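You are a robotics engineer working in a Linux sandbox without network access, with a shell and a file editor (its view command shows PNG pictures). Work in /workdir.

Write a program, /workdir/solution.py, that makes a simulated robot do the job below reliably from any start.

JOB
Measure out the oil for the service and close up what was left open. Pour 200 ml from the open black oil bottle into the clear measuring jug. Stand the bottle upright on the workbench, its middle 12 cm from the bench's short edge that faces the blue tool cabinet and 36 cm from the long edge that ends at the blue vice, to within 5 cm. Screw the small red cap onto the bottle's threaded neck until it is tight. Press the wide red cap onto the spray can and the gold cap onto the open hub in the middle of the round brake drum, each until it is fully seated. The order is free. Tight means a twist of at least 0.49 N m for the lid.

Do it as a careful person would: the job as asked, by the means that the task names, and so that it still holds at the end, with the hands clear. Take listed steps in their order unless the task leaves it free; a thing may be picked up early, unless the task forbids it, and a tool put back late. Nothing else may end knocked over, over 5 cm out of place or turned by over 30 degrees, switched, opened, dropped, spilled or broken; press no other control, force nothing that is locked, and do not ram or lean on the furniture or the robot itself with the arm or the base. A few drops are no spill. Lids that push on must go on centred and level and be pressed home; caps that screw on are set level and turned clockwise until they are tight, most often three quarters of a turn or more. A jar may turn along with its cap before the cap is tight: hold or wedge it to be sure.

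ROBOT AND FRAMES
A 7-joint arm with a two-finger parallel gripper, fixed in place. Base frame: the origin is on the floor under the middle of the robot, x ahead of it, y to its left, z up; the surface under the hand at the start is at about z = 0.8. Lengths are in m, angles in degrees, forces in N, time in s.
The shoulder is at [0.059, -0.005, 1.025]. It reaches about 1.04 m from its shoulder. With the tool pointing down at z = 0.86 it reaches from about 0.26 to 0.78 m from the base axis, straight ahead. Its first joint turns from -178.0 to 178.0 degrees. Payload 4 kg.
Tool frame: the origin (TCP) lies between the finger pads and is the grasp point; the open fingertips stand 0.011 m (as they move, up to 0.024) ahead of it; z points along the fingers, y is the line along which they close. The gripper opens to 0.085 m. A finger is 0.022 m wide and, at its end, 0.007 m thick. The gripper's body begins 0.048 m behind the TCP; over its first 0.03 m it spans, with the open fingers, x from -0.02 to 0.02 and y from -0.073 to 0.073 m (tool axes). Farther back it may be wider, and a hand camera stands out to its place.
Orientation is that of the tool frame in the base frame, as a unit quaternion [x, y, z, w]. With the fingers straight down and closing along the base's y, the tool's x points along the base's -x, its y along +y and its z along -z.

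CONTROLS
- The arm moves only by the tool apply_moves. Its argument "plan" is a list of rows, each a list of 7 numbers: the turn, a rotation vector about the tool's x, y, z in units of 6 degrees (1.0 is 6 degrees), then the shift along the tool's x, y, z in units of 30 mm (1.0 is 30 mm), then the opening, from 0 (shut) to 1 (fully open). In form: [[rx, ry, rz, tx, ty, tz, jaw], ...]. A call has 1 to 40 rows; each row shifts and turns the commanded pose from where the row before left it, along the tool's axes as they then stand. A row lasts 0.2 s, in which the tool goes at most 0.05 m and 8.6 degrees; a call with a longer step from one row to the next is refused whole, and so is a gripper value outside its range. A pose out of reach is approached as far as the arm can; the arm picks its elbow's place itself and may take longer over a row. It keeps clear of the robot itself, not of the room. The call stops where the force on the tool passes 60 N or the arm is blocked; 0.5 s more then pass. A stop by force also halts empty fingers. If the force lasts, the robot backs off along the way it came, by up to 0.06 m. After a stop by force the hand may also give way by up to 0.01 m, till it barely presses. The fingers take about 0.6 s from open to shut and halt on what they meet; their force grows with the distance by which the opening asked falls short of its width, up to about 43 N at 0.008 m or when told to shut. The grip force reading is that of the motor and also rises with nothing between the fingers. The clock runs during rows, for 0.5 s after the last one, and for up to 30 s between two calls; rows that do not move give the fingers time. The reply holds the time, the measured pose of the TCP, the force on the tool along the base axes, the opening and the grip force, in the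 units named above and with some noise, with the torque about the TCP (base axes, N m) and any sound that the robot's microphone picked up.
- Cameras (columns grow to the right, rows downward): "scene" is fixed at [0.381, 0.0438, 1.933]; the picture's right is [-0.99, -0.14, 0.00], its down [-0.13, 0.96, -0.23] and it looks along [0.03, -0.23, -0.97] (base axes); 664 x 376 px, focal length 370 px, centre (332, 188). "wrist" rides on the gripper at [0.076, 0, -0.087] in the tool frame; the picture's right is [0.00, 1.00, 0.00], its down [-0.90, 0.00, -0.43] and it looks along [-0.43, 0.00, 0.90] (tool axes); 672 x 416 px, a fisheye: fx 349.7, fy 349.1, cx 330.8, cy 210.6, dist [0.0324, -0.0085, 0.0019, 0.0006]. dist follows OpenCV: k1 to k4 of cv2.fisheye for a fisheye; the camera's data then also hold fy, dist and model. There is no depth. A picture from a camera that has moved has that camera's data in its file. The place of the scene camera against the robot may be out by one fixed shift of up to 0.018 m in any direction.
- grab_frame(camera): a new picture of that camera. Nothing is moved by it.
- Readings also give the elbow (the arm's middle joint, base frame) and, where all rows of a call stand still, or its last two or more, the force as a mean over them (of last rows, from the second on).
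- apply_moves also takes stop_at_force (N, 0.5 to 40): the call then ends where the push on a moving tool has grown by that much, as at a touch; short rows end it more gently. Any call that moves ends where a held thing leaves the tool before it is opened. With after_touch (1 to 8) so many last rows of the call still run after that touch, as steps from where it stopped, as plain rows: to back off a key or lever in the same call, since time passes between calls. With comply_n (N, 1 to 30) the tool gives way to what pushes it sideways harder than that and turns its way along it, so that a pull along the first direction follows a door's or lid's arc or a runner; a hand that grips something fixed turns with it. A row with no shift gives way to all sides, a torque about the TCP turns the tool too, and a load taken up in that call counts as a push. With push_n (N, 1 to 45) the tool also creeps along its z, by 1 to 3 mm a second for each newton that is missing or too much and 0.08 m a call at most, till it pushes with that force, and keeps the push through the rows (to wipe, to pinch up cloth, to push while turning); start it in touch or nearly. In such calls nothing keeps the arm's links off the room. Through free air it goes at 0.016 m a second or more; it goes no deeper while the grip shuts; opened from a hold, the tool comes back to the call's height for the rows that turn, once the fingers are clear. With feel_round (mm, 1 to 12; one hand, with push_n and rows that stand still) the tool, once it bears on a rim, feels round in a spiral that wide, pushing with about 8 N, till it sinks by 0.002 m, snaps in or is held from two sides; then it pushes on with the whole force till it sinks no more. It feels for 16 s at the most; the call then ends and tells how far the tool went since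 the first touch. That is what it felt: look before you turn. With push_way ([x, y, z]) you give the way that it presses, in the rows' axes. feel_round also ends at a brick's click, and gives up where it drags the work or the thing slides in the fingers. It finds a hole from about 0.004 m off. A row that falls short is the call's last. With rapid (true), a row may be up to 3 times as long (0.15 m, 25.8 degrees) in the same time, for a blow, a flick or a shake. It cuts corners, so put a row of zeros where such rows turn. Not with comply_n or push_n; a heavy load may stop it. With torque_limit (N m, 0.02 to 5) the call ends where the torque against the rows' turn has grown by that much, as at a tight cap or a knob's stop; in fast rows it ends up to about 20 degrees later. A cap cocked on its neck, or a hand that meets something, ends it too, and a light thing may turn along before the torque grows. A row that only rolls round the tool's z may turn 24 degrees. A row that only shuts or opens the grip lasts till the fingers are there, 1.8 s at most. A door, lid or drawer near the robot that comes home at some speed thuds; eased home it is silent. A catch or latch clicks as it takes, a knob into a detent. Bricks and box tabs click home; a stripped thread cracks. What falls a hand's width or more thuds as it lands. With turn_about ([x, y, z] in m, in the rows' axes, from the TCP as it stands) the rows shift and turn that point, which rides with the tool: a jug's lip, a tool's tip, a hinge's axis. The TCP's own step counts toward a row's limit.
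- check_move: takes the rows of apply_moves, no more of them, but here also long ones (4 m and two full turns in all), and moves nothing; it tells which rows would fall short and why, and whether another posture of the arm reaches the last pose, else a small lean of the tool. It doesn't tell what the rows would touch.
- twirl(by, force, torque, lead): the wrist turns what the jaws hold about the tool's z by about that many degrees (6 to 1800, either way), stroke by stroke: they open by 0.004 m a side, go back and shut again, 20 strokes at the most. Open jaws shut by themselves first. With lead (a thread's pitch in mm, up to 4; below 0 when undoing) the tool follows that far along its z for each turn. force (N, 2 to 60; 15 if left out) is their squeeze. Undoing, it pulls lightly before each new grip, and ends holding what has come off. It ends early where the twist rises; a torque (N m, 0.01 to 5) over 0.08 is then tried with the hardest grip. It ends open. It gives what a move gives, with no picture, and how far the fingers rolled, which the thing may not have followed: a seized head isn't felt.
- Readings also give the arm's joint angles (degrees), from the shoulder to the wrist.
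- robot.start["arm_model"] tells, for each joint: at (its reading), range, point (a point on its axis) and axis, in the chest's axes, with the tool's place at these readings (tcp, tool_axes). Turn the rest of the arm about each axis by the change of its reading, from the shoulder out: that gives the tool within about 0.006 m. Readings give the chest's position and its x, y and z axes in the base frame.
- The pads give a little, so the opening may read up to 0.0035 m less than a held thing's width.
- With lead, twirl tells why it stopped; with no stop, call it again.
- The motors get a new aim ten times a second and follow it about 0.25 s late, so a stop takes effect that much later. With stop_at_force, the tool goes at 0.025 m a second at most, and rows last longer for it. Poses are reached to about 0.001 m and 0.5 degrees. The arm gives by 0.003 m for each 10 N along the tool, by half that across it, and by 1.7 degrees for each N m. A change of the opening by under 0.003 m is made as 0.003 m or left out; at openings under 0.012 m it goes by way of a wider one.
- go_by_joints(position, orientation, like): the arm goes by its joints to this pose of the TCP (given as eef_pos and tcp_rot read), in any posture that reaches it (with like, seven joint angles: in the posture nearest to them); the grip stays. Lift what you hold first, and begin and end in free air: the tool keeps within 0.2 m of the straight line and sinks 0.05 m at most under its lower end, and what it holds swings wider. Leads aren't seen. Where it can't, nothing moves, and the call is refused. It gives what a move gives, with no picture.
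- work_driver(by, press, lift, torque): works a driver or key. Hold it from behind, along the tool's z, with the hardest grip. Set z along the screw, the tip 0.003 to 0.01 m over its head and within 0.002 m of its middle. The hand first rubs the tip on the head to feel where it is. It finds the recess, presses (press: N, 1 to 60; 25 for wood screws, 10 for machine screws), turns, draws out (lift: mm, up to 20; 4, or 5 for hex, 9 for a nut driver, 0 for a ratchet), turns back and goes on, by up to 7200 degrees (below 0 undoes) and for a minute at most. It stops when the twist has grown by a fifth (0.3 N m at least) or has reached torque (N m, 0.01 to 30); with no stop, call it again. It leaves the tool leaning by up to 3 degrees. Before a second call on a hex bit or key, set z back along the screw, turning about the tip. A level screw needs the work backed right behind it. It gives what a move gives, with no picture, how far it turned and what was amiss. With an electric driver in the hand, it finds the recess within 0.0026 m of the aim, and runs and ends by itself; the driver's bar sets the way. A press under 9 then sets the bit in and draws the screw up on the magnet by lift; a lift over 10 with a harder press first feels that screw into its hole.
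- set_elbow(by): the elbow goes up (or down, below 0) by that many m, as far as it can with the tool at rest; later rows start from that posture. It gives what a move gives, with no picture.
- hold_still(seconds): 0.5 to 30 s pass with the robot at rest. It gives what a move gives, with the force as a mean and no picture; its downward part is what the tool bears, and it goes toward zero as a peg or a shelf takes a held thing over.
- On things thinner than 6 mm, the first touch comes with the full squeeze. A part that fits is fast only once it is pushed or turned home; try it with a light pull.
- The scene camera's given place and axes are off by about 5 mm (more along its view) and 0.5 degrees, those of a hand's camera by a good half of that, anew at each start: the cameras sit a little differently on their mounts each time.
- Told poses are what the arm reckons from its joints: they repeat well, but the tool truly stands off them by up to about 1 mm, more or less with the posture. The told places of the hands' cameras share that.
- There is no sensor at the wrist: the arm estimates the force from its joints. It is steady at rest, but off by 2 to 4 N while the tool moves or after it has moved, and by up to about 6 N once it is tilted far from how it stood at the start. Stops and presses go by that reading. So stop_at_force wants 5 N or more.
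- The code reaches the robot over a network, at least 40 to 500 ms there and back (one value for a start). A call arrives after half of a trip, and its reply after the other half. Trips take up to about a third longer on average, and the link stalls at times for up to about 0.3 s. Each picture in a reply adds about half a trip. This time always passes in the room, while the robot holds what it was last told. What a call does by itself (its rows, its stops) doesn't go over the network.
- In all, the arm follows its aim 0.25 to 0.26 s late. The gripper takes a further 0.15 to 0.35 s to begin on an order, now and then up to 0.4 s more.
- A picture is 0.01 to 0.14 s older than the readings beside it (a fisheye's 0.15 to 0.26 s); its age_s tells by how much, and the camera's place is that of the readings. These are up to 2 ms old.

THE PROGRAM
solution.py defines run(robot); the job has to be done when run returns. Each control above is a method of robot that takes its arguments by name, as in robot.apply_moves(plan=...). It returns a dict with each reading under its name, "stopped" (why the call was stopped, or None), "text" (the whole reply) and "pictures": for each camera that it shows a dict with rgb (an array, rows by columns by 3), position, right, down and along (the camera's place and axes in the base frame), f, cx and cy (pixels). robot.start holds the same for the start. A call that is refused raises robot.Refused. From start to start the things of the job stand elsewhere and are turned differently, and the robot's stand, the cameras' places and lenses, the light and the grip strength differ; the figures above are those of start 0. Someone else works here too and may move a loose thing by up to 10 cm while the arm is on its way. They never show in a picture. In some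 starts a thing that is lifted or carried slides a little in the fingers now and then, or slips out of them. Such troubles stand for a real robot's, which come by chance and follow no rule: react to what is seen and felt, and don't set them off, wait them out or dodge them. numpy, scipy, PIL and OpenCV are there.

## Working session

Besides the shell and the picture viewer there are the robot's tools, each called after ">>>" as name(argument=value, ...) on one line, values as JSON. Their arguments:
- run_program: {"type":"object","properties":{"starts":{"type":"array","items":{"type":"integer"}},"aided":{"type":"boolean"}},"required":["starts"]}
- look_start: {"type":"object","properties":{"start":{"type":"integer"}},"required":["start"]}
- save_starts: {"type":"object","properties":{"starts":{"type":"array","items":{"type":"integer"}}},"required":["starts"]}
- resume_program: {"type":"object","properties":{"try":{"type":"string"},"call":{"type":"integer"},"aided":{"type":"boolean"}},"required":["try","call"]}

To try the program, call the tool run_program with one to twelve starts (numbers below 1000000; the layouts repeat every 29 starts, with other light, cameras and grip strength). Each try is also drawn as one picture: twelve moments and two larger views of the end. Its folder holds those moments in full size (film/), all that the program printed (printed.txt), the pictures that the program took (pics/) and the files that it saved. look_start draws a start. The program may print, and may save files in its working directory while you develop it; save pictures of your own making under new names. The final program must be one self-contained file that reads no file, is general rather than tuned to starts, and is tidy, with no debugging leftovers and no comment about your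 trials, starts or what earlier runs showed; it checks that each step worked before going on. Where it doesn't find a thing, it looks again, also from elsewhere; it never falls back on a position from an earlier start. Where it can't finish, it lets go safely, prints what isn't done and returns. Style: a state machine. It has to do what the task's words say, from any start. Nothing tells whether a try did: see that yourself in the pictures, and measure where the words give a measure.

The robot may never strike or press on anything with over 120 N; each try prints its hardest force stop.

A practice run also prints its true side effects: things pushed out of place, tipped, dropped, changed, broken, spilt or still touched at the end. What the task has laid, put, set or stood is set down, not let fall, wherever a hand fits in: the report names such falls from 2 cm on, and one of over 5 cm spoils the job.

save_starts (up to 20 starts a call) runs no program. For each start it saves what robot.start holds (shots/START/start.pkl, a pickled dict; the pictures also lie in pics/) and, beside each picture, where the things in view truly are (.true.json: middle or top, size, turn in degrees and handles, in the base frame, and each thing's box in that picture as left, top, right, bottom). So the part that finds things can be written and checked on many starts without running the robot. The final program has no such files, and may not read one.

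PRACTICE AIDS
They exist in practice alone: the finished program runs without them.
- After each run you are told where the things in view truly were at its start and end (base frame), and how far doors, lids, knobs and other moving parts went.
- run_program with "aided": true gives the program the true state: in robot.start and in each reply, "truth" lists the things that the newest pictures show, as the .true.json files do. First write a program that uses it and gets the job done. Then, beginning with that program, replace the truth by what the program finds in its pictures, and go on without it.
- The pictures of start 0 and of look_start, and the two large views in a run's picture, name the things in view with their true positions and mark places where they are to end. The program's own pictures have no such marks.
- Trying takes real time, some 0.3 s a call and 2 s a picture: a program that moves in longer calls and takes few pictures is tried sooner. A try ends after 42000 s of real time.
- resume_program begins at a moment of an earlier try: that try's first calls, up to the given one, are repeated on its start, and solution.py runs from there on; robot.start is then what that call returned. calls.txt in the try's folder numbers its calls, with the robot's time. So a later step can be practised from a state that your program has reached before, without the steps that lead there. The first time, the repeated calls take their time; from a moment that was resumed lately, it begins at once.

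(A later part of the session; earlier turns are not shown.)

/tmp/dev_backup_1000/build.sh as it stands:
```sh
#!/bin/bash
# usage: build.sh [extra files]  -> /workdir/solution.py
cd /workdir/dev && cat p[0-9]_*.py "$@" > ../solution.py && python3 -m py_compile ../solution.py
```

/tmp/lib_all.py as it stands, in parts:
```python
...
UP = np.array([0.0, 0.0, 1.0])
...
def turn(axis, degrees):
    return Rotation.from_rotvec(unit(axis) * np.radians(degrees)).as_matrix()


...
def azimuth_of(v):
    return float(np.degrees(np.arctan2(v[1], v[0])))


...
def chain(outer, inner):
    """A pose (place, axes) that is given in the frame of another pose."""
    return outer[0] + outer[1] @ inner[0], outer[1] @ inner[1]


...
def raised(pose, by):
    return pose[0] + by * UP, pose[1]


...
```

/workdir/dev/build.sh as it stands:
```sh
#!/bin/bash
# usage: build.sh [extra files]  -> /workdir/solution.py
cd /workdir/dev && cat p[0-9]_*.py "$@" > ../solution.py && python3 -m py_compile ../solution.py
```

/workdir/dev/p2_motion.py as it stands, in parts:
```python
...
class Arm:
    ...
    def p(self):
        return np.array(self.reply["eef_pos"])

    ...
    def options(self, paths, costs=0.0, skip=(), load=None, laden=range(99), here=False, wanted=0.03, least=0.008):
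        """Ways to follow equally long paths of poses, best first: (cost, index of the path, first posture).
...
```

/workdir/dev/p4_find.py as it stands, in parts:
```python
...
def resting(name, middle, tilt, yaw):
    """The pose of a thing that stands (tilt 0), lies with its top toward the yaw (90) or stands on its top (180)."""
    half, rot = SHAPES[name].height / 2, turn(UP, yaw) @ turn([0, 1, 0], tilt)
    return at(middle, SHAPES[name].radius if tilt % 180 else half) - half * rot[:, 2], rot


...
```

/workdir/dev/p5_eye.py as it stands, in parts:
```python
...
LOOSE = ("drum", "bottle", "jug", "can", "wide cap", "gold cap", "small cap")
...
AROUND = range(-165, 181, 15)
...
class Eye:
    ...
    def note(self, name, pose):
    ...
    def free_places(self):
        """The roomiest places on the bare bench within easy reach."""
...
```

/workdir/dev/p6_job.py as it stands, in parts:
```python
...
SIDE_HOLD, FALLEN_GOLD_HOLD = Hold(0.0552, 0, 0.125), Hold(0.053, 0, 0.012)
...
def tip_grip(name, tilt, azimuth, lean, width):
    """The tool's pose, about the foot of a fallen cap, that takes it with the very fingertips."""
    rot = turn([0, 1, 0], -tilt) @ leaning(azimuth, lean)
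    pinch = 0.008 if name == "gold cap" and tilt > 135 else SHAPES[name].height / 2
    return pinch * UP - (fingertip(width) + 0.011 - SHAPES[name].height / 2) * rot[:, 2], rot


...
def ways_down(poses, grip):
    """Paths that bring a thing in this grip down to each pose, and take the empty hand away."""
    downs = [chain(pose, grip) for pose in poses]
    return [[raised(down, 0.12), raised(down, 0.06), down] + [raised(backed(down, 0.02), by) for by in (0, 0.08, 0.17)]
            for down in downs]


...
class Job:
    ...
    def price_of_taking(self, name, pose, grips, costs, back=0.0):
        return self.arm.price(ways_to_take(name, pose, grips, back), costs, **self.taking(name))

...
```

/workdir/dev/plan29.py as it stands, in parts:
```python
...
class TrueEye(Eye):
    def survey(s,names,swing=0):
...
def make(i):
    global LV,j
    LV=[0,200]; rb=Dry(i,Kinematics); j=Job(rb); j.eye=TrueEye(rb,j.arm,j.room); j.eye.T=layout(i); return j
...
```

```bash
cd /workdir; cat dev/exp21.py; cat dev/x_log.py
```

```text
def run(robot):
    job=_JOB[0]=Job(_Robot(robot)); arm,eye=job.arm,job.eye
    st=int(os.getcwd().split('start')[-1]); name='gold cap'; job.survey(); job.duty=name; eye.handled.add(name)
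    PAR=[(40,0.030),(44,0.024),(34,0.042),(38,0.036)]; k=st
    def invert():
        pose=eye.things[name]; hold=FALLEN_GOLD_HOLD
        ch=[(place,yaw) for place in eye.free_places() for yaw in AROUND[1::2]]
        poses=[raised(resting(name,place,115,azimuth_of(-place)+yaw),0.02) for place,yaw in ch]
        grips,costs,plain=[],[],[]
        for az,lean in product((0,180),(-52,-45,55,68)):
            grip=tip_grip(name,0,az,lean,hold.width); onward=arm.price(ways_down(poses,grip),skip=(name,'bench'))
            for spin in AROUND: grips.append(chain((np.zeros(3),turn(UP,spin)),grip)); costs.append(onward); plain.append(grip)
        job.hold(name,undo(plain[job.take(name,grips,costs,hold)]))
        i=arm.reach(ways_down(poses,undo(eye.held[name])),skip=('bench',),laden=range(3)); path=ways_down([poses[i]],undo(eye.held[name]))[0]
        arm.trace([path[2]],0.02); eye.note(name,resting(name,poses[i][0],180,0)); job.let_go(); arm.trace([backed(arm.pose,0.02),path[-1]],0.02)
    lg=job.let_go
    def let_go():
        t=(_TRUTH[0] or {}).get(name); 
        if t: log('  EXP release tilt',t['tilt'],'z',t['centre'][2],'lean %.0f'%(180-slant(arm.pose)),'camera up',arm.rot[2,0]>0)
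        lg()
    job.let_go=let_go
    while arm.reply['time']<800:
        try:
            job.moves.clear(); pose=eye.look_at(name)
            log('  EXP now',tilt_of(pose),'true',(_TRUTH[0].get(name) or {}).get('tilt'))
            if tilt_of(pose)==0: invert()
            else:
                k+=1; HALFWAY[name]=[PAR[k%4]]; log('  EXP flip',PAR[k%4]); job.fetch_cap()
        except Trouble as e:
            log('TROUBLE',e)
            try: job.recover(); job.survey(); job.duty=name
            except Trouble as e: log('TROUBLE',e)
    log('end: calls',job.robot.n,'real %.0f s'%(time.time()-_T0))


# ---- dev logging (not part of the final program)
import os, pickle, sys, time
_LOG=open('log.txt','w'); _N=[0]; _TRUTH=[None]; _JOB=[None]; _T0=time.time()
def log(*a):
    t=_JOB[0].arm.reply['time'] if _JOB[0] else 0
    print('%6.1f'%t,*a,file=_LOG,flush=True)
def _key(t):
    n=t['name']
    if n=='lid': return 'small cap' if max(t['size'])<0.055 else 'wide cap'
    return {'grease cap':'gold cap','motor oil bottle':'bottle','measuring jug':'jug','penetrating oil can':'can','brake drum':'drum','mower cylinder head':'head'}.get(n)
_SEEN={}; TORQUE=True
def _true(name):
    t=(_TRUTH[0] or {}).get(name)
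    if t is None: return None
    c=np.array(t['centre'])
    return c-0.015*heading(t['yaw']) if name=='jug' else c
def _mid(name,pose): return pose[0]+pose[1][:,2]*{'bottle':.1115,'small cap':.011,'wide cap':.023,'gold cap':.015,'can':.081}.get(name,0)
class _Robot:
    def __init__(s,r): s.r=r; s.start=r.start; s.Refused=r.Refused; s.n=0
    def __getattr__(s,k):
        f=getattr(s.r,k)
        def g(**kw):
            s.n+=1
            try: r=f(**kw)
            except s.r.Refused as e: log('   REFUSED',k,str(e)[:150]); raise
            extra=[l for l in r['text'].split('\n') if l.split(':')[0].strip() not in ('time','eef_pos','tcp_rot','force','torque','gripper_width','grasp_force','joint angles','elbow','chest position','chest axes','mean force','',"joints allow a turn about the tool's z of",'stops so far') and k!='grab_frame']
            opt={a:b for a,b in kw.items() if a in('push_n','feel_round','stop_at_force')}
            roll=k=='apply_moves' and sys._getframe(4).f_code.co_name=='twist'
            if r.get('stopped') or any('heard' in l for l in extra) or ('push_n' in opt and not roll):
                log('   #%d'%s.n,k,opt,r['eef_pos'],'F',r['force'],'w',r['gripper_width'],'|'.join(extra)[:200])
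            if r.get('truth'):
                _TRUTH[0]={_key(t):t for t in r['truth'] if _key(t)}
                for n,t in _TRUTH[0].items():
                    held=_JOB[0] and (n in _JOB[0].eye.held or (n=='small cap' and n in _JOB[0].seated))
                    if n in _SEEN and not held and not _SEEN[n][2] and np.linalg.norm(np.array(t['centre'])-_SEEN[n][0])>0.004: log('   MOVED',n,_SEEN[n][0],'(t=%.1f)'%_SEEN[n][1],'->',t['centre'],'yaw',t['yaw'],'tilt',t['tilt'])
                    _SEEN[n]=(t['centre'],_JOB[0].arm.reply['time'],held)
            if TORQUE and roll:
                T=_TRUTH[0] or {}; rel='rel %.1f yaw %.1f tilt %s'%(wrapped(T['small cap']['yaw']-T['bottle']['yaw'],180),T['bottle']['yaw'],T['bottle']['tilt']) if 'small cap' in T and 'bottle' in T else ''
                log('      roll',round(kw['plan'][0][2]*6,1),'az %.1f'%facing(Rotation.from_quat(r['tcp_rot']).as_matrix()),'T',r['torque'],'F',r['force'],r['eef_pos'],rel)
            s.last=r
            return r
        return g
def _snap(self,_f=Eye.snap):
    v=_f(self); r=self.robot.last; _N[0]+=1; who=sys._getframe(1).f_code.co_name
    pickle.dump({'pic':r['pictures']['wrist'],'p':self.arm.p,'R':self.arm.rot,'w':self.arm.width,'truth':_TRUTH[0] if r.get('truth') else None,'mount':self.mount,'tint':self.tint,'things':dict(self.things),'held':dict(self.held),'who':who,'corner':self.corner},open('v%02d.pkl'%_N[0],'wb'))
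    return v
Eye.snap=_snap
_Q=[]
def best_fit(*a,_f=best_fit,**k):
    r=_f(*a,**k); _Q.append(r[1]); return r
def _spot(self,name,*views,_f=Eye.spot):
    _Q.clear(); r=_f(self,name,*views); t=_true(name); P=self.things[name]
    log('  v%02d spot'%_N[0],name,'moved',None if r is None else round(r*1e3,1),'q',np.round(_Q[:5],2),'tilt',tilt_of(P),*(('err',(1e3*(_mid(name,P)-t)[:2]).round(1),'true tilt',_TRUTH[0][name]['tilt']) if t is not None else (P[0].round(4),)))
    return r
Eye.spot=_spot
def _survey(self,names,*a,_f=Eye.survey):
    r=_f(self,names,*a); log('  v%02d survey'%_N[0],{n:self.things[n][0][:2].round(3).tolist() if n in self.things else None for n in names},'missed',r); return r
Eye.survey=_survey
def _refit(self,name,view,_f=Eye.refit_load):
    b=self.held[name]; a=_f(self,name,view); t=(_TRUTH[0] or {}).get(name); W=chain(self.arm.pose,a)
    log('  v%02d refit'%_N[0],name,'same' if a is b else (1e3*(_mid(name,a)-_mid(name,b))).round(1),round(angle_between(a[1],b[1]),1),'w',self.arm.width,*(('err',(1e3*(np.array(t['centre'])-_mid(name,W))).round(1),'tilt',t['tilt'],'model %.1f'%np.degrees(np.arccos(min(1,W[1][2,2])))) if t else ()))
    return a
Eye.refit_load=_refit
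def _follow(self,poses,*a,_f=Arm.follow,**k):
    r=_f(self,poses,*a,**k)
    if not r and not self.reply['stopped']: log('   SHORT',(1e3*(self.p-poses[-1][0])).round(1),round(angle_between(self.rot,poses[-1][1]),1),self.reply['joint angles'],self.reply['text'][-200:].replace('\n','|'))
    return r
Arm.follow=_follow
def read_oil(*a,_f=read_oil):
    r=_f(*a); log('  v%02d OIL'%_N[0],r); return r
def _weigh(self,n,_f=Gauge.weigh):
    _f(self,n); j=_JOB[0]; t=np.degrees(np.arccos(np.clip(j.arm.rot[2]@j.eye.held['bottle'][1][:,2],-1,1))); w=self.weights(); T=(_TRUTH[0] or {}).get('bottle',{})
    log('      weigh tilt %.2f F %.3f'%(t,n),'n',len(self.rest),'poured %.1f ahead %.1f left %.0f sd %.0f'%(self.poured(t,0),self.poured(t,1.4),w@self.left,np.sqrt(w@self.left**2-(w@self.left)**2)),'true tilt',T.get('tilt'),'real %.0f'%(time.time()-_T0))
Gauge.weigh=_weigh
def _remains(self,_f=Gauge.remains):
    r=_f(self); w=self.weights(); log('  METERED %.1f sd %.1f left %.0f brisk %.1f scale %.2f'%(w@self.out,np.sqrt(max(0,w@self.out**2-(w@self.out)**2)),r,w@self.briskness,w@self.scale)); return r
Gauge.remains=_remains
def _wrap(name,show=False):
    f=getattr(Job,name)
    def g(self,*a,**k):
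        if not show: log('#%d'%self.robot.n,name,self.duty,'(real %.0f)'%(time.time()-_T0))
        try: r=f(self,*a,**k)
        except Trouble as e:
            if not show: log('TROUBLE',e)
            raise
        if show: log('    ',name,[x for x in a if isinstance(x,(int,float,str))],'->',r if r is not None else '','w',self.arm.width,self.arm.reply['grasp_force'],'z',self.arm.p[2],'lean %.0f'%np.degrees(np.arccos(-np.clip(self.arm.rot[2,2],-1,1))))
        return r
    g.__name__=name; setattr(Job,name,g)
for _n in 'survey choose take_cap fetch_cap set_cap press_cap check_cap take_bottle find_jug check_oil aim pour stand_bottle run_down wedge check_bottle recover finish shift put_down'.split():
    if hasattr(Job,_n): _wrap(_n)
for _n in 'tighten take set_down'.split(): _wrap(_n,True)
SKIP=()
def run(robot):
    job=_JOB[0]=Job(_Robot(robot))
    if 'pour' in SKIP:
        def pour(self): self.tip(0); self.oil,self.oil_unread=200.,True; return self.stand_bottle
        Job.pour=pour
    for d in SKIP:
        if d in job.todo: job.todo.remove(d)
    try: job.run()
    finally: log('end: calls',job.robot.n,'real %.0f s'%(time.time()-_T0),'cpu %.0f'%time.process_time(),'todo',job.todo,'failures',dict(job.failures))
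```

```bash
cd /workdir; cat dev/plan29.py; cat dev/t60.py; ls runs | tail -12; cat dev/p4_find.py | sed -n 1,140p
```

```text
# dry planning over all layouts with truth instead of vision
from lib import *
loadlib(globals(),['x_truth.py'])
class TrueEye(Eye):
    def survey(s,names,swing=0):
        if s.corner is not None: return []
        T=s.T; Rb=turn(UP,T['yaw']); s.corner=at(T['corner'],0),Rb; s.note('vice',(at(T['B'](.2545,.43),0),Rb))
        T['jug']=T['jugbox']-0.015*heading(T['jug_yaw'])[:2]
        for n in names:
            k=n.split()[0]; s.note(n,(at(T[k],0),turn(UP,T.get(k+'_yaw',0))))
        g=Grid(0.6*heading(azimuth_of(s.middle)),0.6,0.003); xy=g.points(0)[...,:2]; b=(xy-T['B'](0,0))@Rb[:2,:2]
        d=np.minimum(np.linalg.norm(xy-T['head'],axis=-1)-0.068,np.hypot(np.maximum(0,b[...,0]+0.36),np.maximum(0,0.1-b[...,1])))
        s.room.layers=[(g,d,CLUTTER_HEIGHT)]; s.bare=g,np.ones_like(d)
        s.arm.reach([[camera_pose(at(0.53*heading(azimuth_of(s.middle)-24),0.52),azimuth_of(s.middle)-24,-3)]])
        return []
    def snap(s): return None
    def past_load(s,v): return v
    def refit_load(s,n,v): return s.held[n]
    def spot(s,*a): return 0.0
    def follow_others(s,*a): return False
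Eye.oil_in_jug=lambda s,_f=Eye.oil_in_jug:(_f(s),200)[1]
read_oil=lambda *a:200
def best_fit(sh,v,g,sp): return (g[0][0],j.eye.things['bottle'][1]@turn(UP,37)),1
Job.check_hold=lambda *a:None
Job.fit_to_pour=lambda s:True
Arm.grips=lambda s:bool(j.eye.held)
Job.tighten=lambda s,*a:(s.arm.roll([2]*22),True)[1]
def _press(s,*a,**k): s.sounds='snap'
Arm.press=_press
_touch=Arm.touch
def touch(s,p,f): _touch(s,p,f); return f==7
Arm.touch=touch
Gauge.poured=lambda s,t,a: 200 if t>92 or t==0 else 0
Gauge.tilt_for=lambda s,e: STEEPEST
_reach=Arm.reach
def reach(s,paths,costs=0.0,upright=None,**k):
    nm=sys._getframe(1).f_code.co_name
    if nm in('face','survey'): return _reach(s,paths,costs,upright,**k)
    o=s.options(paths,**k); t=time.time(); i=_reach(s,paths,costs,upright,**k); c=min(x[0] for x in o if x[1]==i)
    if nm=='take' and sys._getframe(2).f_code.co_name=='shift': nm='SHIFT'
    if nm=='take' and sys._getframe(2).f_code.co_name=='fetch_cap': nm='FETCH'
    R=paths[i][-1][1]; print('%s %d/%.1f/%.0f'%(nm[:5],len(o),c,np.degrees(np.arccos(-np.clip(R[2,2],-1,1)))),end='|'); return i
Arm.reach=reach
def make(i):
    global LV,j
    LV=[0,200]; rb=Dry(i,Kinematics); j=Job(rb); j.eye=TrueEye(rb,j.arm,j.room); j.eye.T=layout(i); return j
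if __name__=='__main__':
  for i in map(int,sys.argv[1:]):
    make(i); t=time.time(); print(i,end=' ')
    j.run(); print(' %.0fs'%(time.time()-t),flush=True)
from t20 import *
import re,glob
def sets(run):
    S,last=[],-9
    for m in re.finditer(r'v(\d+) OIL ([\d.]+|None)',open(f'/workdir/runs/{run}/log.txt').read()):
        n=int(m[1])
        if n!=last+1: S.append([])
        S[-1].append(n); last=n
    return S
TRUE={('053_start290',16):175,('053_start290',31):225,('053_start293',15):192,('053_start293',30):219}
G=read_oil.__globals__; old=(G['jug_radius'],G['jug_millilitres'])
def use(r0,k,foot):
    G['jug_radius']=lambda h:r0+k*h; G['jug_millilitres']=lambda l:1e6*np.pi/(3*k)*((r0+k*l)**3-(r0+k*0.0031)**3); G['BAND_FOOT']=foot
for run in ['053_start290','053_start293']+sorted(r.split('/')[-1] for r in glob.glob('/workdir/runs/041_*')):
    for S in sets(run):
        L=[load(run,n) for n in S]; out=[]
        for par in ((0.0466,0.072,0.001),(0.0483,0.062,0.0016)):
            use(*par); out.append([(lambda r:r and round(r))(read_oil(v,d['things']['jug'][0])) for d,v in L])
        print(run,S[0],'true',TRUE.get((run,S[0])),*out,'dist',[round(float(np.linalg.norm(v.place-d['things']['jug'][0]-0.03*UP)),2) for d,v in L])
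056_start23
056_start300
056_start6
056_start604
057_start23
058_start23
059_start0
059_start17
059_start2
059_start23
059_start5
059_start6


# ------------------------------------------------------------------------------------------------------ shapes

def ring(radius, height, count=48):
    return circle(radius, count) + height * UP


def oblong(length, width, corner, height, middle=0.0):
    """A level rectangle with round corners."""
    points = circle(corner, 32) @ turn(UP, 360 / 64)
    return points + np.sign(points) * [length / 2 - corner, width / 2 - corner, 0] + [middle, 0, height]


def lathed(*profile):
    return np.concatenate([ring(radius, height) for radius, height in profile])


class Shape:
    """The looks of a thing, about the middle of its foot.

    parts are convex clouds of points; rims are closed edges that show from above; cues are what singles it out
    on the bench: (map, height, inner radius, outer radius, weight); sure is the least fit that is believed.
    """

    def __init__(self, sure, height, parts, rims=(), cues=(), colour=None):
        self.sure, self.height = sure, height
        self.parts, self.rims, self.cues, self.colour = parts, list(rims), cues, colour
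        self.radius = max((np.abs(part[:, 1]).max() for part in parts), default=0)

    def hulls(self, view, pose):
        pixels = [view.pixel(part @ pose[1].T + pose[0]).astype(np.float32) for part in self.parts]
        corners = [cv2.convexHull(uv, returnPoints=False)[:, 0] for uv in pixels]
        return [(part[i], uv[i]) for part, uv, i in zip(self.parts, pixels, corners)]

    def outline(self, view, pose):
        """Points along the edges: where they are, their normals in the picture, which are contour, which are seen."""
        hulls = self.hulls(view, pose)
        found = []
        for k, loop in enumerate([hull[0] for hull in hulls] + self.rims):
            loop = np.concatenate([loop, loop[:1]])
            steps = np.linalg.norm(np.diff(view.pixel(loop @ pose[1].T + pose[0]), axis=0), axis=1)
            way = np.concatenate([[0], np.cumsum(steps)])
            marks = np.linspace(0, way[-1], int(np.clip(way[-1] / 4, 16, 100)), endpoint=False)
            points, ahead, behind = (np.stack([np.interp(marks + shift, way, c, period=way[-1]) for c in loop.T], 1)
                                     for shift in (0, 1.5, -1.5))
            uv, a, b = (view.pixel(x @ pose[1].T + pose[0]) for x in (points, ahead, behind))
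            outer = np.ones(len(uv), bool)
            for j, (_, other) in enumerate(hulls):
                if j != k < len(hulls):
                    outer &= [cv2.pointPolygonTest(other, point, False) < 0 for point in uv.tolist()]
            normals = unit((a - b) @ [[0, -1], [1, 0]] + 1e-9)
            seen = sample(view.free, uv[None])[0] > 0.99
            found.append([part[outer] for part in (points, normals, np.full(len(uv), k < len(hulls)), seen)])
        return [np.concatenate(part) for part in zip(*found)]


SHAPES = {
    "small cap": Shape(
        0.7, 0.022, [lathed((0.0197, 0), (0.0197, 0.0195), (0.0185, 0.021))], [],
        [("red", 0.012, 0, 0.018, 1), ("red", 0.012, 0.03, 0.038, -2), ("edge", 0.018, 0.018, 0.023, 0.5)], "red"),
    "wide cap": Shape(
        0.7, 0.046, [lathed((0.0322, 0), (0.0317, 0.042), (0.0287, 0.045))], [],
        [("red", 0.023, 0.018, 0.032, 1), ("red", 0.023, 0.056, 0.066, -1), ("edge", 0.04, 0.03, 0.036, 0.5)], "red"),
    "gold cap": Shape(
        0.58, 0.03, [lathed((0.0232, 0), (0.0232, 0.008)), lathed((0.028, 0.008), (0.028, 0.0093)),
                     lathed((0.0258, 0.0093), (0.0229, 0.0259), (0.0133, 0.0296))], [],
        [("gold", 0.012, 0, 0.028, 1.5), ("gold", 0.012, 0.04, 0.05, -1.5), ("edge", 0.012, 0.026, 0.031, 0.5)],
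        "gold"),
    "drum": Shape(
        0.4, 0.068, [lathed((0.0933, 0), (0.0933, 0.0076), (0.0866, 0.0465), (0.0851, 0.0485))],
        [ring(0.0291, 0.0677), ring(0.0237, 0.0677)],
        [("rust", 0.048, 0.068, 0.082, 1), ("rust", 0.048, 0, 0.04, -1), ("edge", 0.048, 0.083, 0.089, 0.5)]),
    "can": Shape(
        0.3, 0.161, [lathed((0.0323, 0), (0.0321, 0.1265), (0.0245, 0.1426), (0.016, 0.149))],
        [ring(0.0319, 0.1265), ring(0.016, 0.149)],
        [("edge", 0.127, 0.029, 0.035, 1), ("edge", 0.149, 0.013, 0.019, 0.5), ("red", 0.004, 0.026, 0.035, 0.6),
         ("red", 0.04, 0, 0.028, -0.5), ("bench", 0.127, 0, 0.028, -0.5), ("dark", 0.127, 0, 0.028, -0.5),
         ("red", 0.127, 0, 0.028, -0.5)]),
    "jug": Shape(
        0.26, 0.145, [lathed((0.0507, 0.002), (0.056, 0.14), (0.0592, 0.144))],
        [ring(0.0592, 0.144), ring(0.0478, 0.0044)],
        [("edge", 0.144, 0.056, 0.062, 1.5), ("edge", 0.004, 0.045, 0.052, 1.5), ("dark", 0.127, 0, 0.04, -0.5),
         ("red", 0.127, 0, 0.04, -1)]),
    "bottle": Shape(
        0.55, 0.223,
        [np.concatenate([oblong(0.1095, 0.046, 0.0186, 0), oblong(0.1175, 0.054, 0.0186, 0.008),
                         oblong(0.1175, 0.054, 0.0186, 0.147), oblong(0.1017, 0.0524, 0.0242, 0.1626),
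                         ring(0.0185, 0.194)]), lathed((0.0165, 0.194), (0.0165, 0.21))], [],
        [("dark", 0.16, 0, 0.026, 0.6), ("dark", 0.2, 0, 0.016, 0.4), ("bench", 0.012, 0, 0.026, -0.5),
         ("bench", 0.09, 0, 0.026, -0.5), ("dark", 0.16, 0.075, 0.09, -0.6), ("dark", 0.012, 0.075, 0.09, -0.3)],
        "dark"),
    "handle": Shape(
        0.1, 0.145, [np.concatenate([oblong(0.035, 0.017, 0.002, h, 0.078) for h in (0.124, 0.131)]),
                     np.concatenate([oblong(0.011, 0.017, 0.002, h, 0.0955) for h in (0.031, 0.124)])],
        [np.array([[-0.0713 + 0.0203 * abs(k), 0.03 * k, 0.144] for k in (-1, 0, 1, 0)])]),
    "vice": Shape(
        0.55, 0.125, [np.concatenate([oblong(0.13, 0.17, 0.022, h) for h in (0, 0.014)]),
                     np.concatenate([oblong(0.054, 0.142, 0.003, h, 0.0565) for h in (0.082, 0.125)])], [],
        [("blue", 0.04, 0, 0.05, 1), ("blue", 0.0, 0.1, 0.14, -1), ("blue", 0.127, 0, 0.05, 0.3)], "blue"),
    "corner": Shape(
        0.3, 0, [], [np.outer(np.abs(np.linspace(-0.6, 0.6, 61)), way) for way in ((-1, 0, 0), (0, -1, 0))]),
}

# The bottle as it shows from close by, when it is held from one end.
BOTTLE_IN_HAND = Shape(
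    0.55, 0.223,
    [np.concatenate([oblong(0.1175, 0.057, 0.0186, 0.008), oblong(0.1187, 0.0537, 0.0197, 0.147),
                     oblong(0.0994, 0.053, 0.0265, 0.156), oblong(0.0631, 0.046, 0.0223, 0.166)]),
     np.concatenate([oblong(0.0631, 0.046, 0.0223, 0.166), oblong(0.0714, 0.0432, 0.0216, 0.177),
                     oblong(0.0531, 0.0437, 0.0218, 0.186), ring(0.0165, 0.1976)]),
     lathed((0.0165, 0.1976), (0.0164, 0.21))], [ring(0.0164, 0.21)])
# The rim of each cap's top, which shows from close by.
TOP_RIMS = {"gold cap": ring(0.022, 0.0272), "wide cap": ring(0.03, 0.0445), "small cap": ring(0.019, 0.0205)}
CAP_ON_BOTTLE = 0.205 * UP, LEVEL


def resting(name, middle, tilt, yaw):
    """The pose of a thing that stands (tilt 0), lies with its top toward the yaw (90) or stands on its top (180)."""
    half, rot = SHAPES[name].height / 2, turn(UP, yaw) @ turn([0, 1, 0], tilt)
    return at(middle, SHAPES[name].radius if tilt % 180 else half) - half * rot[:, 2], rot


def middle_of(name, pose):
    return pose[0] + SHAPES[name].height / 2 * pose[1][:, 2]


def tilt_of(pose):
    """The tilt of the resting pose that is nearest to this one."""
    return 90 * round(slant(pose) / 90)


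def is_level(pose):
    """Whether a thing stands about level, either way up."""
    return abs(wrapped(slant(pose), 180)) < 12


def settled(name, pose):
    """The resting pose on the bench that is nearest to this one."""
    middle, tilt = resting(name, middle_of(name, pose), tilt_of(pose), 0), tilt_of(pose)
```

```bash
cd /workdir/dev; dev=1; cat > t61.py <<'EOF'
from plan29 import *
import plan29
name='gold cap'
for lay in (23,5):
    j=make(lay); j.eye.survey(list(LOOSE)); j.eye.handled.add(name); arm=j.arm
    pose=resting(name,j.eye.things[name][0],180,0); j.eye.note(name,pose)
    print('\nlayout',lay,'cap at',pose[0].round(3),[p[:2].round(2).tolist() for p in j.eye.free_places()])
    hold=FALLEN_GOLD_HOLD
    spins=[turn(UP,s) for s in AROUND]
    for az,lean in product((0,180),(-60,-56,-52,-45,45,55,68)):
        grip=tip_grip(name,180,az,lean,hold.width)
        gs=[chain((np.zeros(3),s),grip) for s in spins]
        pt=j.price_of_taking(name,pose,gs,0.0)
        if pt==np.inf: print(az,lean,'no take'); continue
        row=[]
        for tilt in (52,46,40,34):
            cells=[]
            for h in (0.012,0.018,0.026,0.034,0.042):
                poses=[raised(resting(name,place,tilt,azimuth_of(-place)+yaw),h) for place in j.eye.free_places() for yaw in AROUND[1::2]]
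                o=arm.options(ways_down(poses,grip),skip=(name,'bench'))
                cells.append('%3d'%len(o))
            row.append('%d:'%tilt+''.join(cells))
        print(az,lean,'take %.1f'%pt,' | '.join(row),flush=True)
EOF
OMP_NUM_THREADS=1 timeout 550 python3 t61.py
```

```text
layout 23 cap at [ 0.63 -0.01  0.83] [[0.42, 0.18], [0.51, 0.35], [0.66, 0.09], [0.53, 0.02]]
0 -60 no take
0 -56 no take
0 -52 take 1.3 52:  0  7  7 14 14 | 46:  0  0  0 12 12 | 40:  0  0  0  0 11 | 34:  0  0  0  0  0
0 -45 take 0.3 52:  0  0  0 12 12 | 46:  0  0  0  0  0 | 40:  0  0  0  0  0 | 34:  0  0  0  0  0
0 45 take 0.3 52:  0  0  0  0  0 | 46:  0  0  0  0  0 | 40:  0  0  0  0  0 | 34:  0  0  0  0  0
0 55 take 0.4 52:  0  0  0  0  0 | 46:  0  0  0  0  0 | 40:  0  0  0  0  0 | 34:  0  0  0  0  0
0 68 take 1.3 52:  0  0  0  0  0 | 46:  0  0  0  0  0 | 40:  0  0  0  0  0 | 34:  0  0  0  0  0
180 -60 no take
180 -56 no take
180 -52 take 1.3 52:  0  0  0  0  0 | 46:  0  0  0  0  0 | 40:  0  0  0  0  0 | 34:  0  0  0  0  0
180 -45 take 0.3 52:  0  0  0  0  0 | 46:  0  0  0  0  0 | 40:  0  0  0  0  0 | 34:  0  0  0  0  0
180 45 take 0.3 52:  0  0  0  0  0 | 46:  0  0  0  0  0 | 40:  0  0  0  0  0 | 34:  0  0  0  0  0
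180 55 take 0.4 52:  0  0  0  0  0 | 46:  0  0  0  0  0 | 40:  0  0  0  0  0 | 34:  0  0  0  0  0
180 68 take 1.3 52:  0  6  6 19 23 | 46:  0  0  0 12 18 | 40:  0  0  0  0  0 | 34:  0  0  0  0  0

layout 5 cap at [ 0.53 -0.11  0.83] [[0.58, 0.34], [0.31, 0.6], [0.5, 0.33], [0.63, 0.04]]
0 -60 no take
0 -56 no take
0 -52 take 1.2 52:  0 12 12 12 12 | 46:  0  0  0 12 12 | 40:  0  0  0  0 12 | 34:  0  0  0  0  0
0 -45 take 0.2 52:  0  0  0 12 12 | 46:  0  0  0  0  0 | 40:  0  0  0  0  0 | 34:  0  0  0  0  0
0 45 take 0.3 52:  0  0  0  0  0 | 46:  0  0  0  0  0 | 40:  0  0  0  0  0 | 34:  0  0  0  0  0
0 55 take 0.4 52:  0  0  0  0  0 | 46:  0  0  0  0  0 | 40:  0  0  0  0  0 | 34:  0  0  0  0  0
0 68 take 1.3 52:  0  0  0  0  0 | 46:  0  0  0  0  0 | 40:  0  0  0  0  0 | 34:  0  0  0  0  0
180 -60 no take
180 -56 no take
180 -52 take 1.2 52:  0  0  0  0  0 | 46:  0  0  0  0  0 | 40:  0  0  0  0  0 | 34:  0  0  0  0  0
180 -45 take 0.2 52:  0  0  0  0  0 | 46:  0  0  0  0  0 | 40:  0  0  0  0  0 | 34:  0  0  0  0  0
180 45 take 0.3 52:  0  0  0  0  0 | 46:  0  0  0  0  0 | 40:  0  0  0  0  0 | 34:  0  0  0  0  0
180 55 take 0.4 52:  0  0  0  0  0 | 46:  0  0  0  0  0 | 40:  0  0  0  0  0 | 34:  0  0  0  0  0
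180 68 take 1.3 52:  0 13 13 13 21 | 46:  0  0  0 12 12 | 40:  0  0  0  0  0 | 34:  0  0  0  0  0
```

```bash
cd /workdir/dev; sed -i 's/for lay in (23,5)/for lay in (23,)/; s/product((0,180),(-60,-56,-52,-45,45,55,68))/((0,-54),(0,-52),(180,68),(180,71),(180,73))/; s/for tilt in (52,46,40,34)/for tilt in (50,48,46,44,42,40,36)/; s/(0.012,0.018,0.026,0.034,0.042)/(0.018,0.022,0.026,0.030,0.034,0.038,0.042,0.046)/; s/. | ..join(row)/"\\n  ".join([""]+row)/' t61.py; OMP_NUM_THREADS=1 timeout 550 python3 t61.py; cd ..; grep -h "EXP release\|EXP now" runs/05[6-8]_start23/log.txt | head -40
```

```text
layout 23 cap at [ 0.63 -0.01  0.83] [[0.42, 0.18], [0.51, 0.35], [0.66, 0.09], [0.53, 0.02]]
0 -54 no take
0 -52 take 1.3 
  50:  0  7  7 14 14 14 14 14
  48:  0  0  7  7 14 14 14 14
  46:  0  0  0  5 12 12 12 12
  44:  0  0  0  0  5 12 12 12
  42:  0  0  0  0  0 11 11 12
  40:  0  0  0  0  0  0 11 11
  36:  0  0  0  0  0  0  0  0
180 68 take 1.3 
  50:  0  0  8 14 18 18 18 23
  48:  0  0  0  8 13 19 19 19
  46:  0  0  0  0 12 18 18 19
  44:  0  0  0  0  0  0 18 18
  42:  0  0  0  0  0  0  0 18
  40:  0  0  0  0  0  0  0  0
  36:  0  0  0  0  0  0  0  0
180 71 no take
180 73 no take
```

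```bash
cd /workdir/dev; sed -i 's/PAR=\[(40,0.030),(44,0.024),(34,0.042),(38,0.036)\]/PAR=[(50,0.022),(48,0.026),(46,0.031),(42,0.038)]/' exp21.py; grep PAR= exp21.py; ./build.sh x_log.py exp21.py
```

```text
    PAR=[(50,0.022),(48,0.026),(46,0.031),(42,0.038)]; k=st
```

>>> run_program(starts=[23,5,2,17], aided=true)

```text
start 23: the program ran to its end; ended at 827 s after 430 calls; force stops 0; side effects: brake drum/cap tipped; picture: runs/060_start23/film.png
truly, at the start (base frame, m): motor oil bottle middle [0.374, 0.316, 0.911], turned 173.0 degrees; measuring jug middle [0.408, 0.463, 0.872], turned 75.0 degrees; workbench top top [0.65, 0.43, 0.8], turned 180.0 degrees; penetrating oil can middle [0.63, 0.366, 0.881], turned -18.0 degrees; brake drum middle [0.807, -0.001, 0.834], turned 135.0 degrees; spark plug middle [0.59, 0.22, 0.843], turned -166.0 degrees; vice jaw middle [0.34, 0.0, 0.87], slid to -0.0 (shut 0.0, open 0.08); lid middle [0.53, 0.11, 0.811], turned 180.0 degrees; mower cylinder head middle [0.59, 0.22, 0.818], turned -166.0 degrees; vice screw bar middle [0.265, 0.0, 0.846], turned to -0.0 degrees (shut 0.0, open 200.0)
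truly, at the end (base frame, m): motor oil bottle middle [0.374, 0.316, 0.911], turned 173.0 degrees; measuring jug middle [0.408, 0.463, 0.872], turned 75.0 degrees; workbench top top [0.65, 0.43, 0.8], turned 180.0 degrees; penetrating oil can middle [0.63, 0.366, 0.881], turned -18.0 degrees; brake drum middle [0.807, -0.001, 0.834], turned 135.0 degrees; vice jaw middle [0.34, 0.0, 0.87], slid to -0.0 (shut 0.0, open 0.08); lid middle [0.53, 0.11, 0.811], turned 180.0 degrees; grease cap middle [0.596, 0.116, 0.815], turned 166.0 degrees; vice screw bar middle [0.265, 0.0, 0.846], turned to -0.0 degrees (shut 0.0, open 200.0); wheel nut middle [0.757, -0.002, 0.856], turned 135.0 degrees; spark plug middle [0.59, 0.22, 0.843], turned -166.0 degrees
truly, parts that move: vice jaw slides from 0 (shut) to 80 (open) mm: -0 at the start, -0 to -0 on the way, -0 at the end; vice screw bar turns from 0 (shut) to 200 (open) degrees: -0 at the start, -0 to -0 on the way, -0 at the end; first side latch turns from 0 (shut) to 80 (open) degrees: 55 at the start, 55 to 55 on the way, 55 at the end; second front latch turns from 0 (shut) to 80 (open) degrees: 55 at the start, 55 to 55 on the way, 55 at the end

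start 5: the program ran to its end; ended at 824 s after 426 calls; force stops 0; side effects: brake drum/cap tipped; brake drum/cap on the floor; picture: runs/060_start5/film.png
truly, at the start (base frame, m): motor oil bottle middle [0.385, 0.242, 0.911], turned 179.0 degrees; measuring jug middle [0.389, 0.429, 0.872], turned 12.0 degrees; workbench top top [0.55, 0.33, 0.8], turned 180.0 degrees; penetrating oil can middle [0.615, 0.167, 0.881], turned -99.0 degrees; brake drum middle [0.76, -0.098, 0.834], turned -86.0 degrees; lid middle [0.43, 0.01, 0.811], turned 180.0 degrees; spark plug middle [0.49, 0.12, 0.843], turned -166.0 degrees; vice jaw middle [0.24, -0.1, 0.87], slid to -0.0 (shut 0.0, open 0.08); mower cylinder head middle [0.49, 0.12, 0.818], turned -166.0 degrees; vice screw bar middle [0.165, -0.1, 0.846], turned to -0.0 degrees (shut 0.0, open 200.0); grease cap middle [0.53, -0.11, 0.815], turned 180.0 degrees
truly, at the end (base frame, m): motor oil bottle middle [0.385, 0.242, 0.911], turned 179.0 degrees; measuring jug middle [0.389, 0.429, 0.872], turned 12.0 degrees; workbench top top [0.55, 0.33, 0.8], turned 180.0 degrees; penetrating oil can middle [0.615, 0.167, 0.881], turned -99.0 degrees; brake drum middle [0.759, -0.098, 0.834], turned -86.0 degrees; wheel nut middle [0.721, -0.066, 0.856], turned -86.0 degrees; wheel nut middle [0.726, -0.136, 0.856], turned -86.0 degrees; wheel nut middle [0.792, -0.061, 0.856], turned -86.0 degrees; wheel nut middle [0.797, -0.131, 0.856], turned -86.0 degrees; lid middle [0.73, 0.16, 0.823], turned 180.0 degrees; first side latch middle [0.881, 0.046, 0.835], turned to 55.0 degrees (shut 0.0, open 80.0); spark plug middle [0.49, 0.12, 0.843], turned -166.0 degrees; mower cylinder head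 middle [0.49, 0.12, 0.818], turned -166.0 degrees; cross screwdriver bit middle [0.959, -0.04, 0.825], turned 180.0 degrees; hex screwdriver bit middle [0.959, -0.028, 0.825], turned 180.0 degrees; star screwdriver bit middle [0.959, -0.016, 0.825], turned 180.0 degrees
truly, parts that move: vice jaw slides from 0 (shut) to 80 (open) mm: -0 at the start, -0 to -0 on the way, -0 at the end; vice screw bar turns from 0 (shut) to 200 (open) degrees: -0 at the start, -0 to -0 on the way, -0 at the end; first side latch turns from 0 (shut) to 80 (open) degrees: 55 at the start, 55 to 55 on the way, 55 at the end; second front latch turns from 0 (shut) to 80 (open) degrees: 55 at the start, 55 to 55 on the way, 55 at the end

start 2: the program ran to its end; ended at 996 s after 433 calls; force stops 0; side effects: brake drum/cap tipped; brake drum/cap on the floor; picture: runs/060_start2/film.png
truly, at the start (base frame, m): motor oil bottle middle [0.395, -0.037, 0.911], turned 42.0 degrees; measuring jug middle [0.611, 0.045, 0.872], turned -62.0 degrees; workbench top top [0.693, -0.156, 0.8], turned 135.0 degrees; penetrating oil can middle [0.785, -0.091, 0.881], turned 143.0 degrees; brake drum middle [0.59, -0.559, 0.834], turned 124.0 degrees; vice jaw middle [0.169, -0.24, 0.87], slid to -0.0 (shut 0.0, open 0.08); vice screw bar middle [0.117, -0.187, 0.846], turned to -0.0 degrees (shut 0.0, open 200.0); lid middle [0.382, -0.297, 0.811], turned 135.0 degrees; grease cap middle [0.368, -0.453, 0.815], turned 135.0 degrees; spark plug middle [0.502, -0.262, 0.843], turned 149.0 degrees; mower cylinder head middle [0.502, -0.262, 0.818], turned 149.0 degrees
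truly, at the end (base frame, m): motor oil bottle middle [0.395, -0.037, 0.911], turned 42.0 degrees; measuring jug middle [0.611, 0.045, 0.872], turned -62.0 degrees; workbench top top [0.693, -0.156, 0.8], turned 135.0 degrees; penetrating oil can middle [0.785, -0.091, 0.881], turned 143.0 degrees; brake drum middle [0.59, -0.559, 0.834], turned 124.0 degrees; wheel nut middle [0.599, -0.509, 0.856], turned 124.0 degrees; wheel nut middle [0.639, -0.568, 0.856], turned 124.0 degrees; wheel nut middle [0.541, -0.549, 0.856], turned 124.0 degrees; lid middle [0.7, -0.403, 0.823], turned 135.0 degrees; wheel nut middle [0.58, -0.608, 0.856], turned 124.0 degrees; first side latch middle [0.726, -0.59, 0.835], turned to 55.0 degrees (shut 0.0, open 80.0); spark plug middle [0.502, -0.262, 0.843], turned 149.0 degrees; mower cylinder head middle [0.502, -0.262, 0.818], turned 149.0 degrees; quarter drive deep socket middle [0.832, -0.581, 0.833], turned 135.0 degrees; thick extension bar middle [0.844, -0.388, 0.807], turned 147.0 degrees; star screwdriver bit middle [0.738, -0.689, 0.825], turned 135.0 degrees
truly, parts that move: vice jaw slides from 0 (shut) to 80 (open) mm: -0 at the start, -0 to -0 on the way, -0 at the end; vice screw bar turns from 0 (shut) to 200 (open) degrees: -0 at the start, -0 to -0 on the way, -0 at the end; first side latch turns from 0 (shut) to 80 (open) degrees: 55 at the start, 55 to 55 on the way, 55 at the end; second front latch turns from 0 (shut) to 80 (open) degrees: 55 at the start, 55 to 55 on the way, 55 at the end

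start 17: the program ran to its end; ended at 851 s after 455 calls; force stops 0; side effects: brake drum/cap tipped; brake drum/cap on the floor; picture: runs/060_start17/film.png
truly, at the start (base frame, m): motor oil bottle middle [0.533, -0.255, 0.911], turned 0.0 degrees; measuring jug middle [0.699, -0.554, 0.872], turned 1.0 degrees; workbench top top [0.63, -0.55, 0.8], turned 90.0 degrees; penetrating oil can middle [0.545, -0.561, 0.881], turned -45.0 degrees; brake drum middle [0.259, -0.733, 0.834], turned -154.0 degrees; vice jaw middle [0.2, -0.239, 0.87], slid to -0.0 (shut 0.0, open 0.08); vice screw bar middle [0.2, -0.165, 0.846], turned to -0.0 degrees (shut 0.0, open 200.0)
truly, at the end (base frame, m): motor oil bottle middle [0.533, -0.255, 0.911], turned 0.0 degrees; measuring jug middle [0.699, -0.554, 0.872], turned 1.0 degrees; workbench top top [0.63, -0.55, 0.8], turned 90.0 degrees; penetrating oil can middle [0.545, -0.561, 0.881], turned -45.0 degrees; brake drum middle [0.259, -0.733, 0.834], turned -154.0 degrees; wheel nut middle [0.275, -0.686, 0.856], turned -154.0 degrees; wheel nut middle [0.307, -0.749, 0.856], turned -154.0 degrees; wheel nut middle [0.212, -0.717, 0.856], turned -154.0 degrees; wheel nut middle [0.243, -0.78, 0.856], turned -154.0 degrees; lid middle [0.46, -0.73, 0.823], turned 90.0 degrees; spark plug middle [0.42, -0.49, 0.843], turned 104.0 degrees; mower cylinder head middle [0.42, -0.49, 0.818], turned 104.0 degrees; first side latch middle [0.346, -0.881, 0.835], turned to 55.0 degrees (shut 0.0, open 80.0); lid middle [0.31, -0.43, 0.811], turned 90.0 degrees; thick extension bar middle [0.572, -0.821, 0.807], turned 102.0 degrees; star screwdriver bit middle [0.284, -0.959, 0.825], turned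 90.0 degrees
truly, parts that move: vice jaw slides from 0 (shut) to 80 (open) mm: -0 at the start, -0 to -0 on the way, -0 at the end; vice screw bar turns from 0 (shut) to 200 (open) degrees: -0 at the start, -0 to -0 on the way, -0 at the end; second front latch turns from 0 (shut) to 80 (open) degrees: 55 at the start, 55 to 55 on the way, 55 at the end; first side latch turns from 0 (shut) to 80 (open) degrees: 55 at the start, 55 to 55 on the way, 55 at the end
```

```bash
cd /workdir; for s in 23 5 2 17; do echo == $s; grep -h "EXP\|TROUBLE" runs/060_start$s/log.txt | cut -c1-110 | head -42; done
```

```text
== 23
  41.6   EXP now 0 true 0
  67.2   EXP release tilt 119 z 0.845 lean 60 camera up False
  77.8   EXP now 180 true 180
  77.8   EXP flip (50, 0.022)
 112.0   EXP release tilt 50 z 0.85 lean 77 camera up True
 122.1   EXP now 0 true 0
 156.8   EXP release tilt 111 z 0.846 lean 70 camera up True
 171.0   EXP now 180 true 180
 171.0   EXP flip (48, 0.026)
 171.0 TROUBLE the hand can't get at the gold cap
 171.0 TROUBLE the hand can't get at the gold cap
 174.8   EXP release tilt 180 z 0.815 lean 38 camera up True
 214.1   EXP now 180 true 180
 214.1   EXP flip (46, 0.031)
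 233.8 TROUBLE a move fell short: stopped in row 4: the held thing left the tool; the commanded pose is now th
 233.8 TROUBLE a move fell short: stopped in row 4: the held thing left the tool; the commanded pose is now th
 235.0   EXP release tilt 180 z 0.815 lean 52 camera up False
 277.4   EXP now 180 true 180
 277.4   EXP flip (42, 0.038)
 277.4 TROUBLE the hand can't get at the gold cap
 277.4 TROUBLE the hand can't get at the gold cap
 281.2   EXP release tilt 180 z 0.815 lean 37 camera up True
 320.6   EXP now 180 true 180
 320.6   EXP flip (50, 0.022)
 320.6 TROUBLE the hand can't get at the gold cap
 320.6 TROUBLE the hand can't get at the gold cap
 324.3   EXP release tilt 180 z 0.815 lean 38 camera up True
 367.0   EXP now 180 true 180
 367.0   EXP flip (48, 0.026)
 389.6 TROUBLE the arm was stopped on its way: the held thing left the tool; the commanded pose is now the mea
 389.6 TROUBLE the arm was stopped on its way: the held thing left the tool; the commanded pose is now the mea
 389.6 TROUBLE the arm was stopped on its way: the held thing left the tool; the commanded pose is now the mea
 390.7   EXP release tilt 0 z 0.815 lean 45 camera up False
 433.2   EXP now 0 true 0
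 452.2 TROUBLE the arm was stopped on its way: the held thing left the tool; the commanded pose is now the mea
 453.3   EXP release tilt 180 z 0.815 lean 29 camera up False
 492.3   EXP now 180 true 180
 492.3   EXP flip (46, 0.031)
 529.8   EXP release tilt 48 z 0.858 lean 82 camera up True
 538.6   EXP now 180 true 180
 538.6   EXP flip (42, 0.038)
 576.3   EXP release tilt 42 z 0.866 lean 86 camera up True
== 5
  42.9   EXP now 0 true 0
  61.6 TROUBLE a move fell short: stopped in row 4: the held thing left the tool; the commanded pose is now th
  62.7   EXP release tilt 0 z 0.815 lean 45 camera up False
 104.5   EXP now 0 true 0
 135.2   EXP release tilt 121 z 0.845 lean 60 camera up False
 145.5   EXP now 180 true 178
 145.5   EXP flip (46, 0.031)
 185.0   EXP release tilt 53 z 0.861 lean 82 camera up True
 193.4   EXP now 180 true 180
 193.4   EXP flip (42, 0.038)
 239.2   EXP release tilt 42 z 0.866 lean 86 camera up True
 254.6   EXP now 0 true 0
 271.0 TROUBLE a move fell short: stopped in row 4: the held thing left the tool; the commanded pose is now th
 272.1   EXP release tilt 180 z 0.815 lean 45 camera up False
 312.4   EXP now 180 true None
 312.4   EXP flip (50, 0.022)
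 344.5   EXP release tilt 50 z 0.849 lean 78 camera up True
 353.3   EXP now 0 true 0
 387.4   EXP release tilt 113 z 0.847 lean 70 camera up True
 395.7   EXP now 180 true 180
 395.7   EXP flip (48, 0.026)
 439.8   EXP release tilt 48 z 0.855 lean 80 camera up True
 453.8   EXP now 0 true 0
 480.9 TROUBLE the arm was stopped on its way: the held thing left the tool; the commanded pose is now the mea
 553.0   EXP now 0 true None
 563.4 TROUBLE the fingers don't hold the gold cap
 568.6 TROUBLE a move fell short: stopped in row 1: the held thing left the tool; the commanded pose is now th
 568.6 TROUBLE a move fell short: stopped in row 1: the held thing left the tool; the commanded pose is now th
 568.6 TROUBLE the gold cap has not been found
 642.9   EXP now 0 true None
 671.2 TROUBLE the gold cap does not stay in place
 743.2   EXP now 0 true None
 762.5 TROUBLE a move fell short: stopped in row 4: the held thing left the tool; the commanded pose is now th
== 2
  47.0   EXP now 0 true 0
  84.9   EXP release tilt 115 z 0.846 lean 70 camera up True
  94.1   EXP now 180 true 180
  94.1   EXP flip (42, 0.038)
 137.2   EXP release tilt 42 z 0.865 lean 86 camera up True
 148.8   EXP now 0 true 0
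 188.5   EXP release tilt 115 z 0.848 lean 70 camera up True
 201.9   EXP now 180 true 180
 201.9   EXP flip (50, 0.022)
 242.5   EXP release tilt 50 z 0.849 lean 78 camera up True
 259.5   EXP now 180 true 168
 259.5   EXP flip (48, 0.026)
 300.0 TROUBLE a move fell short: stopped in row 7: the held thing left the tool; the commanded pose is now th
 300.0 TROUBLE a move fell short: stopped in row 7: the held thing left the tool; the commanded pose is now th
 300.0 TROUBLE a move fell short: stopped in row 7: the held thing left the tool; the commanded pose is now th
 301.5   EXP release tilt 177 z 0.818 lean 80 camera up True
 358.1   EXP now 180 true None
 358.1   EXP flip (46, 0.031)
 402.5   EXP release tilt 49 z 0.858 lean 82 camera up True
 419.5   EXP now 180 true 180
 419.5   EXP flip (42, 0.038)
 460.7   EXP release tilt 44 z 0.866 lean 86 camera up True
 491.7 TROUBLE the gold cap is not where it was
 756.5 TROUBLE the gold cap is not where it was
== 17
  39.4   EXP now 0 true 0
  70.0   EXP release tilt 115 z 0.85 lean 70 camera up True
  82.3   EXP now 180 true 179
  82.3   EXP flip (46, 0.031)
 117.2   EXP release tilt 46 z 0.859 lean 82 camera up True
 125.4   EXP now 0 true 0
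 162.1   EXP release tilt 115 z 0.849 lean 70 camera up True
 170.0   EXP now 180 true 173
 170.0   EXP flip (42, 0.038)
 202.3   EXP release tilt 43 z 0.866 lean 86 camera up True
 227.6 TROUBLE the gold cap is not where it was
 451.2 TROUBLE the gold cap is not where it was
 666.0 TROUBLE the gold cap is not where it was
```

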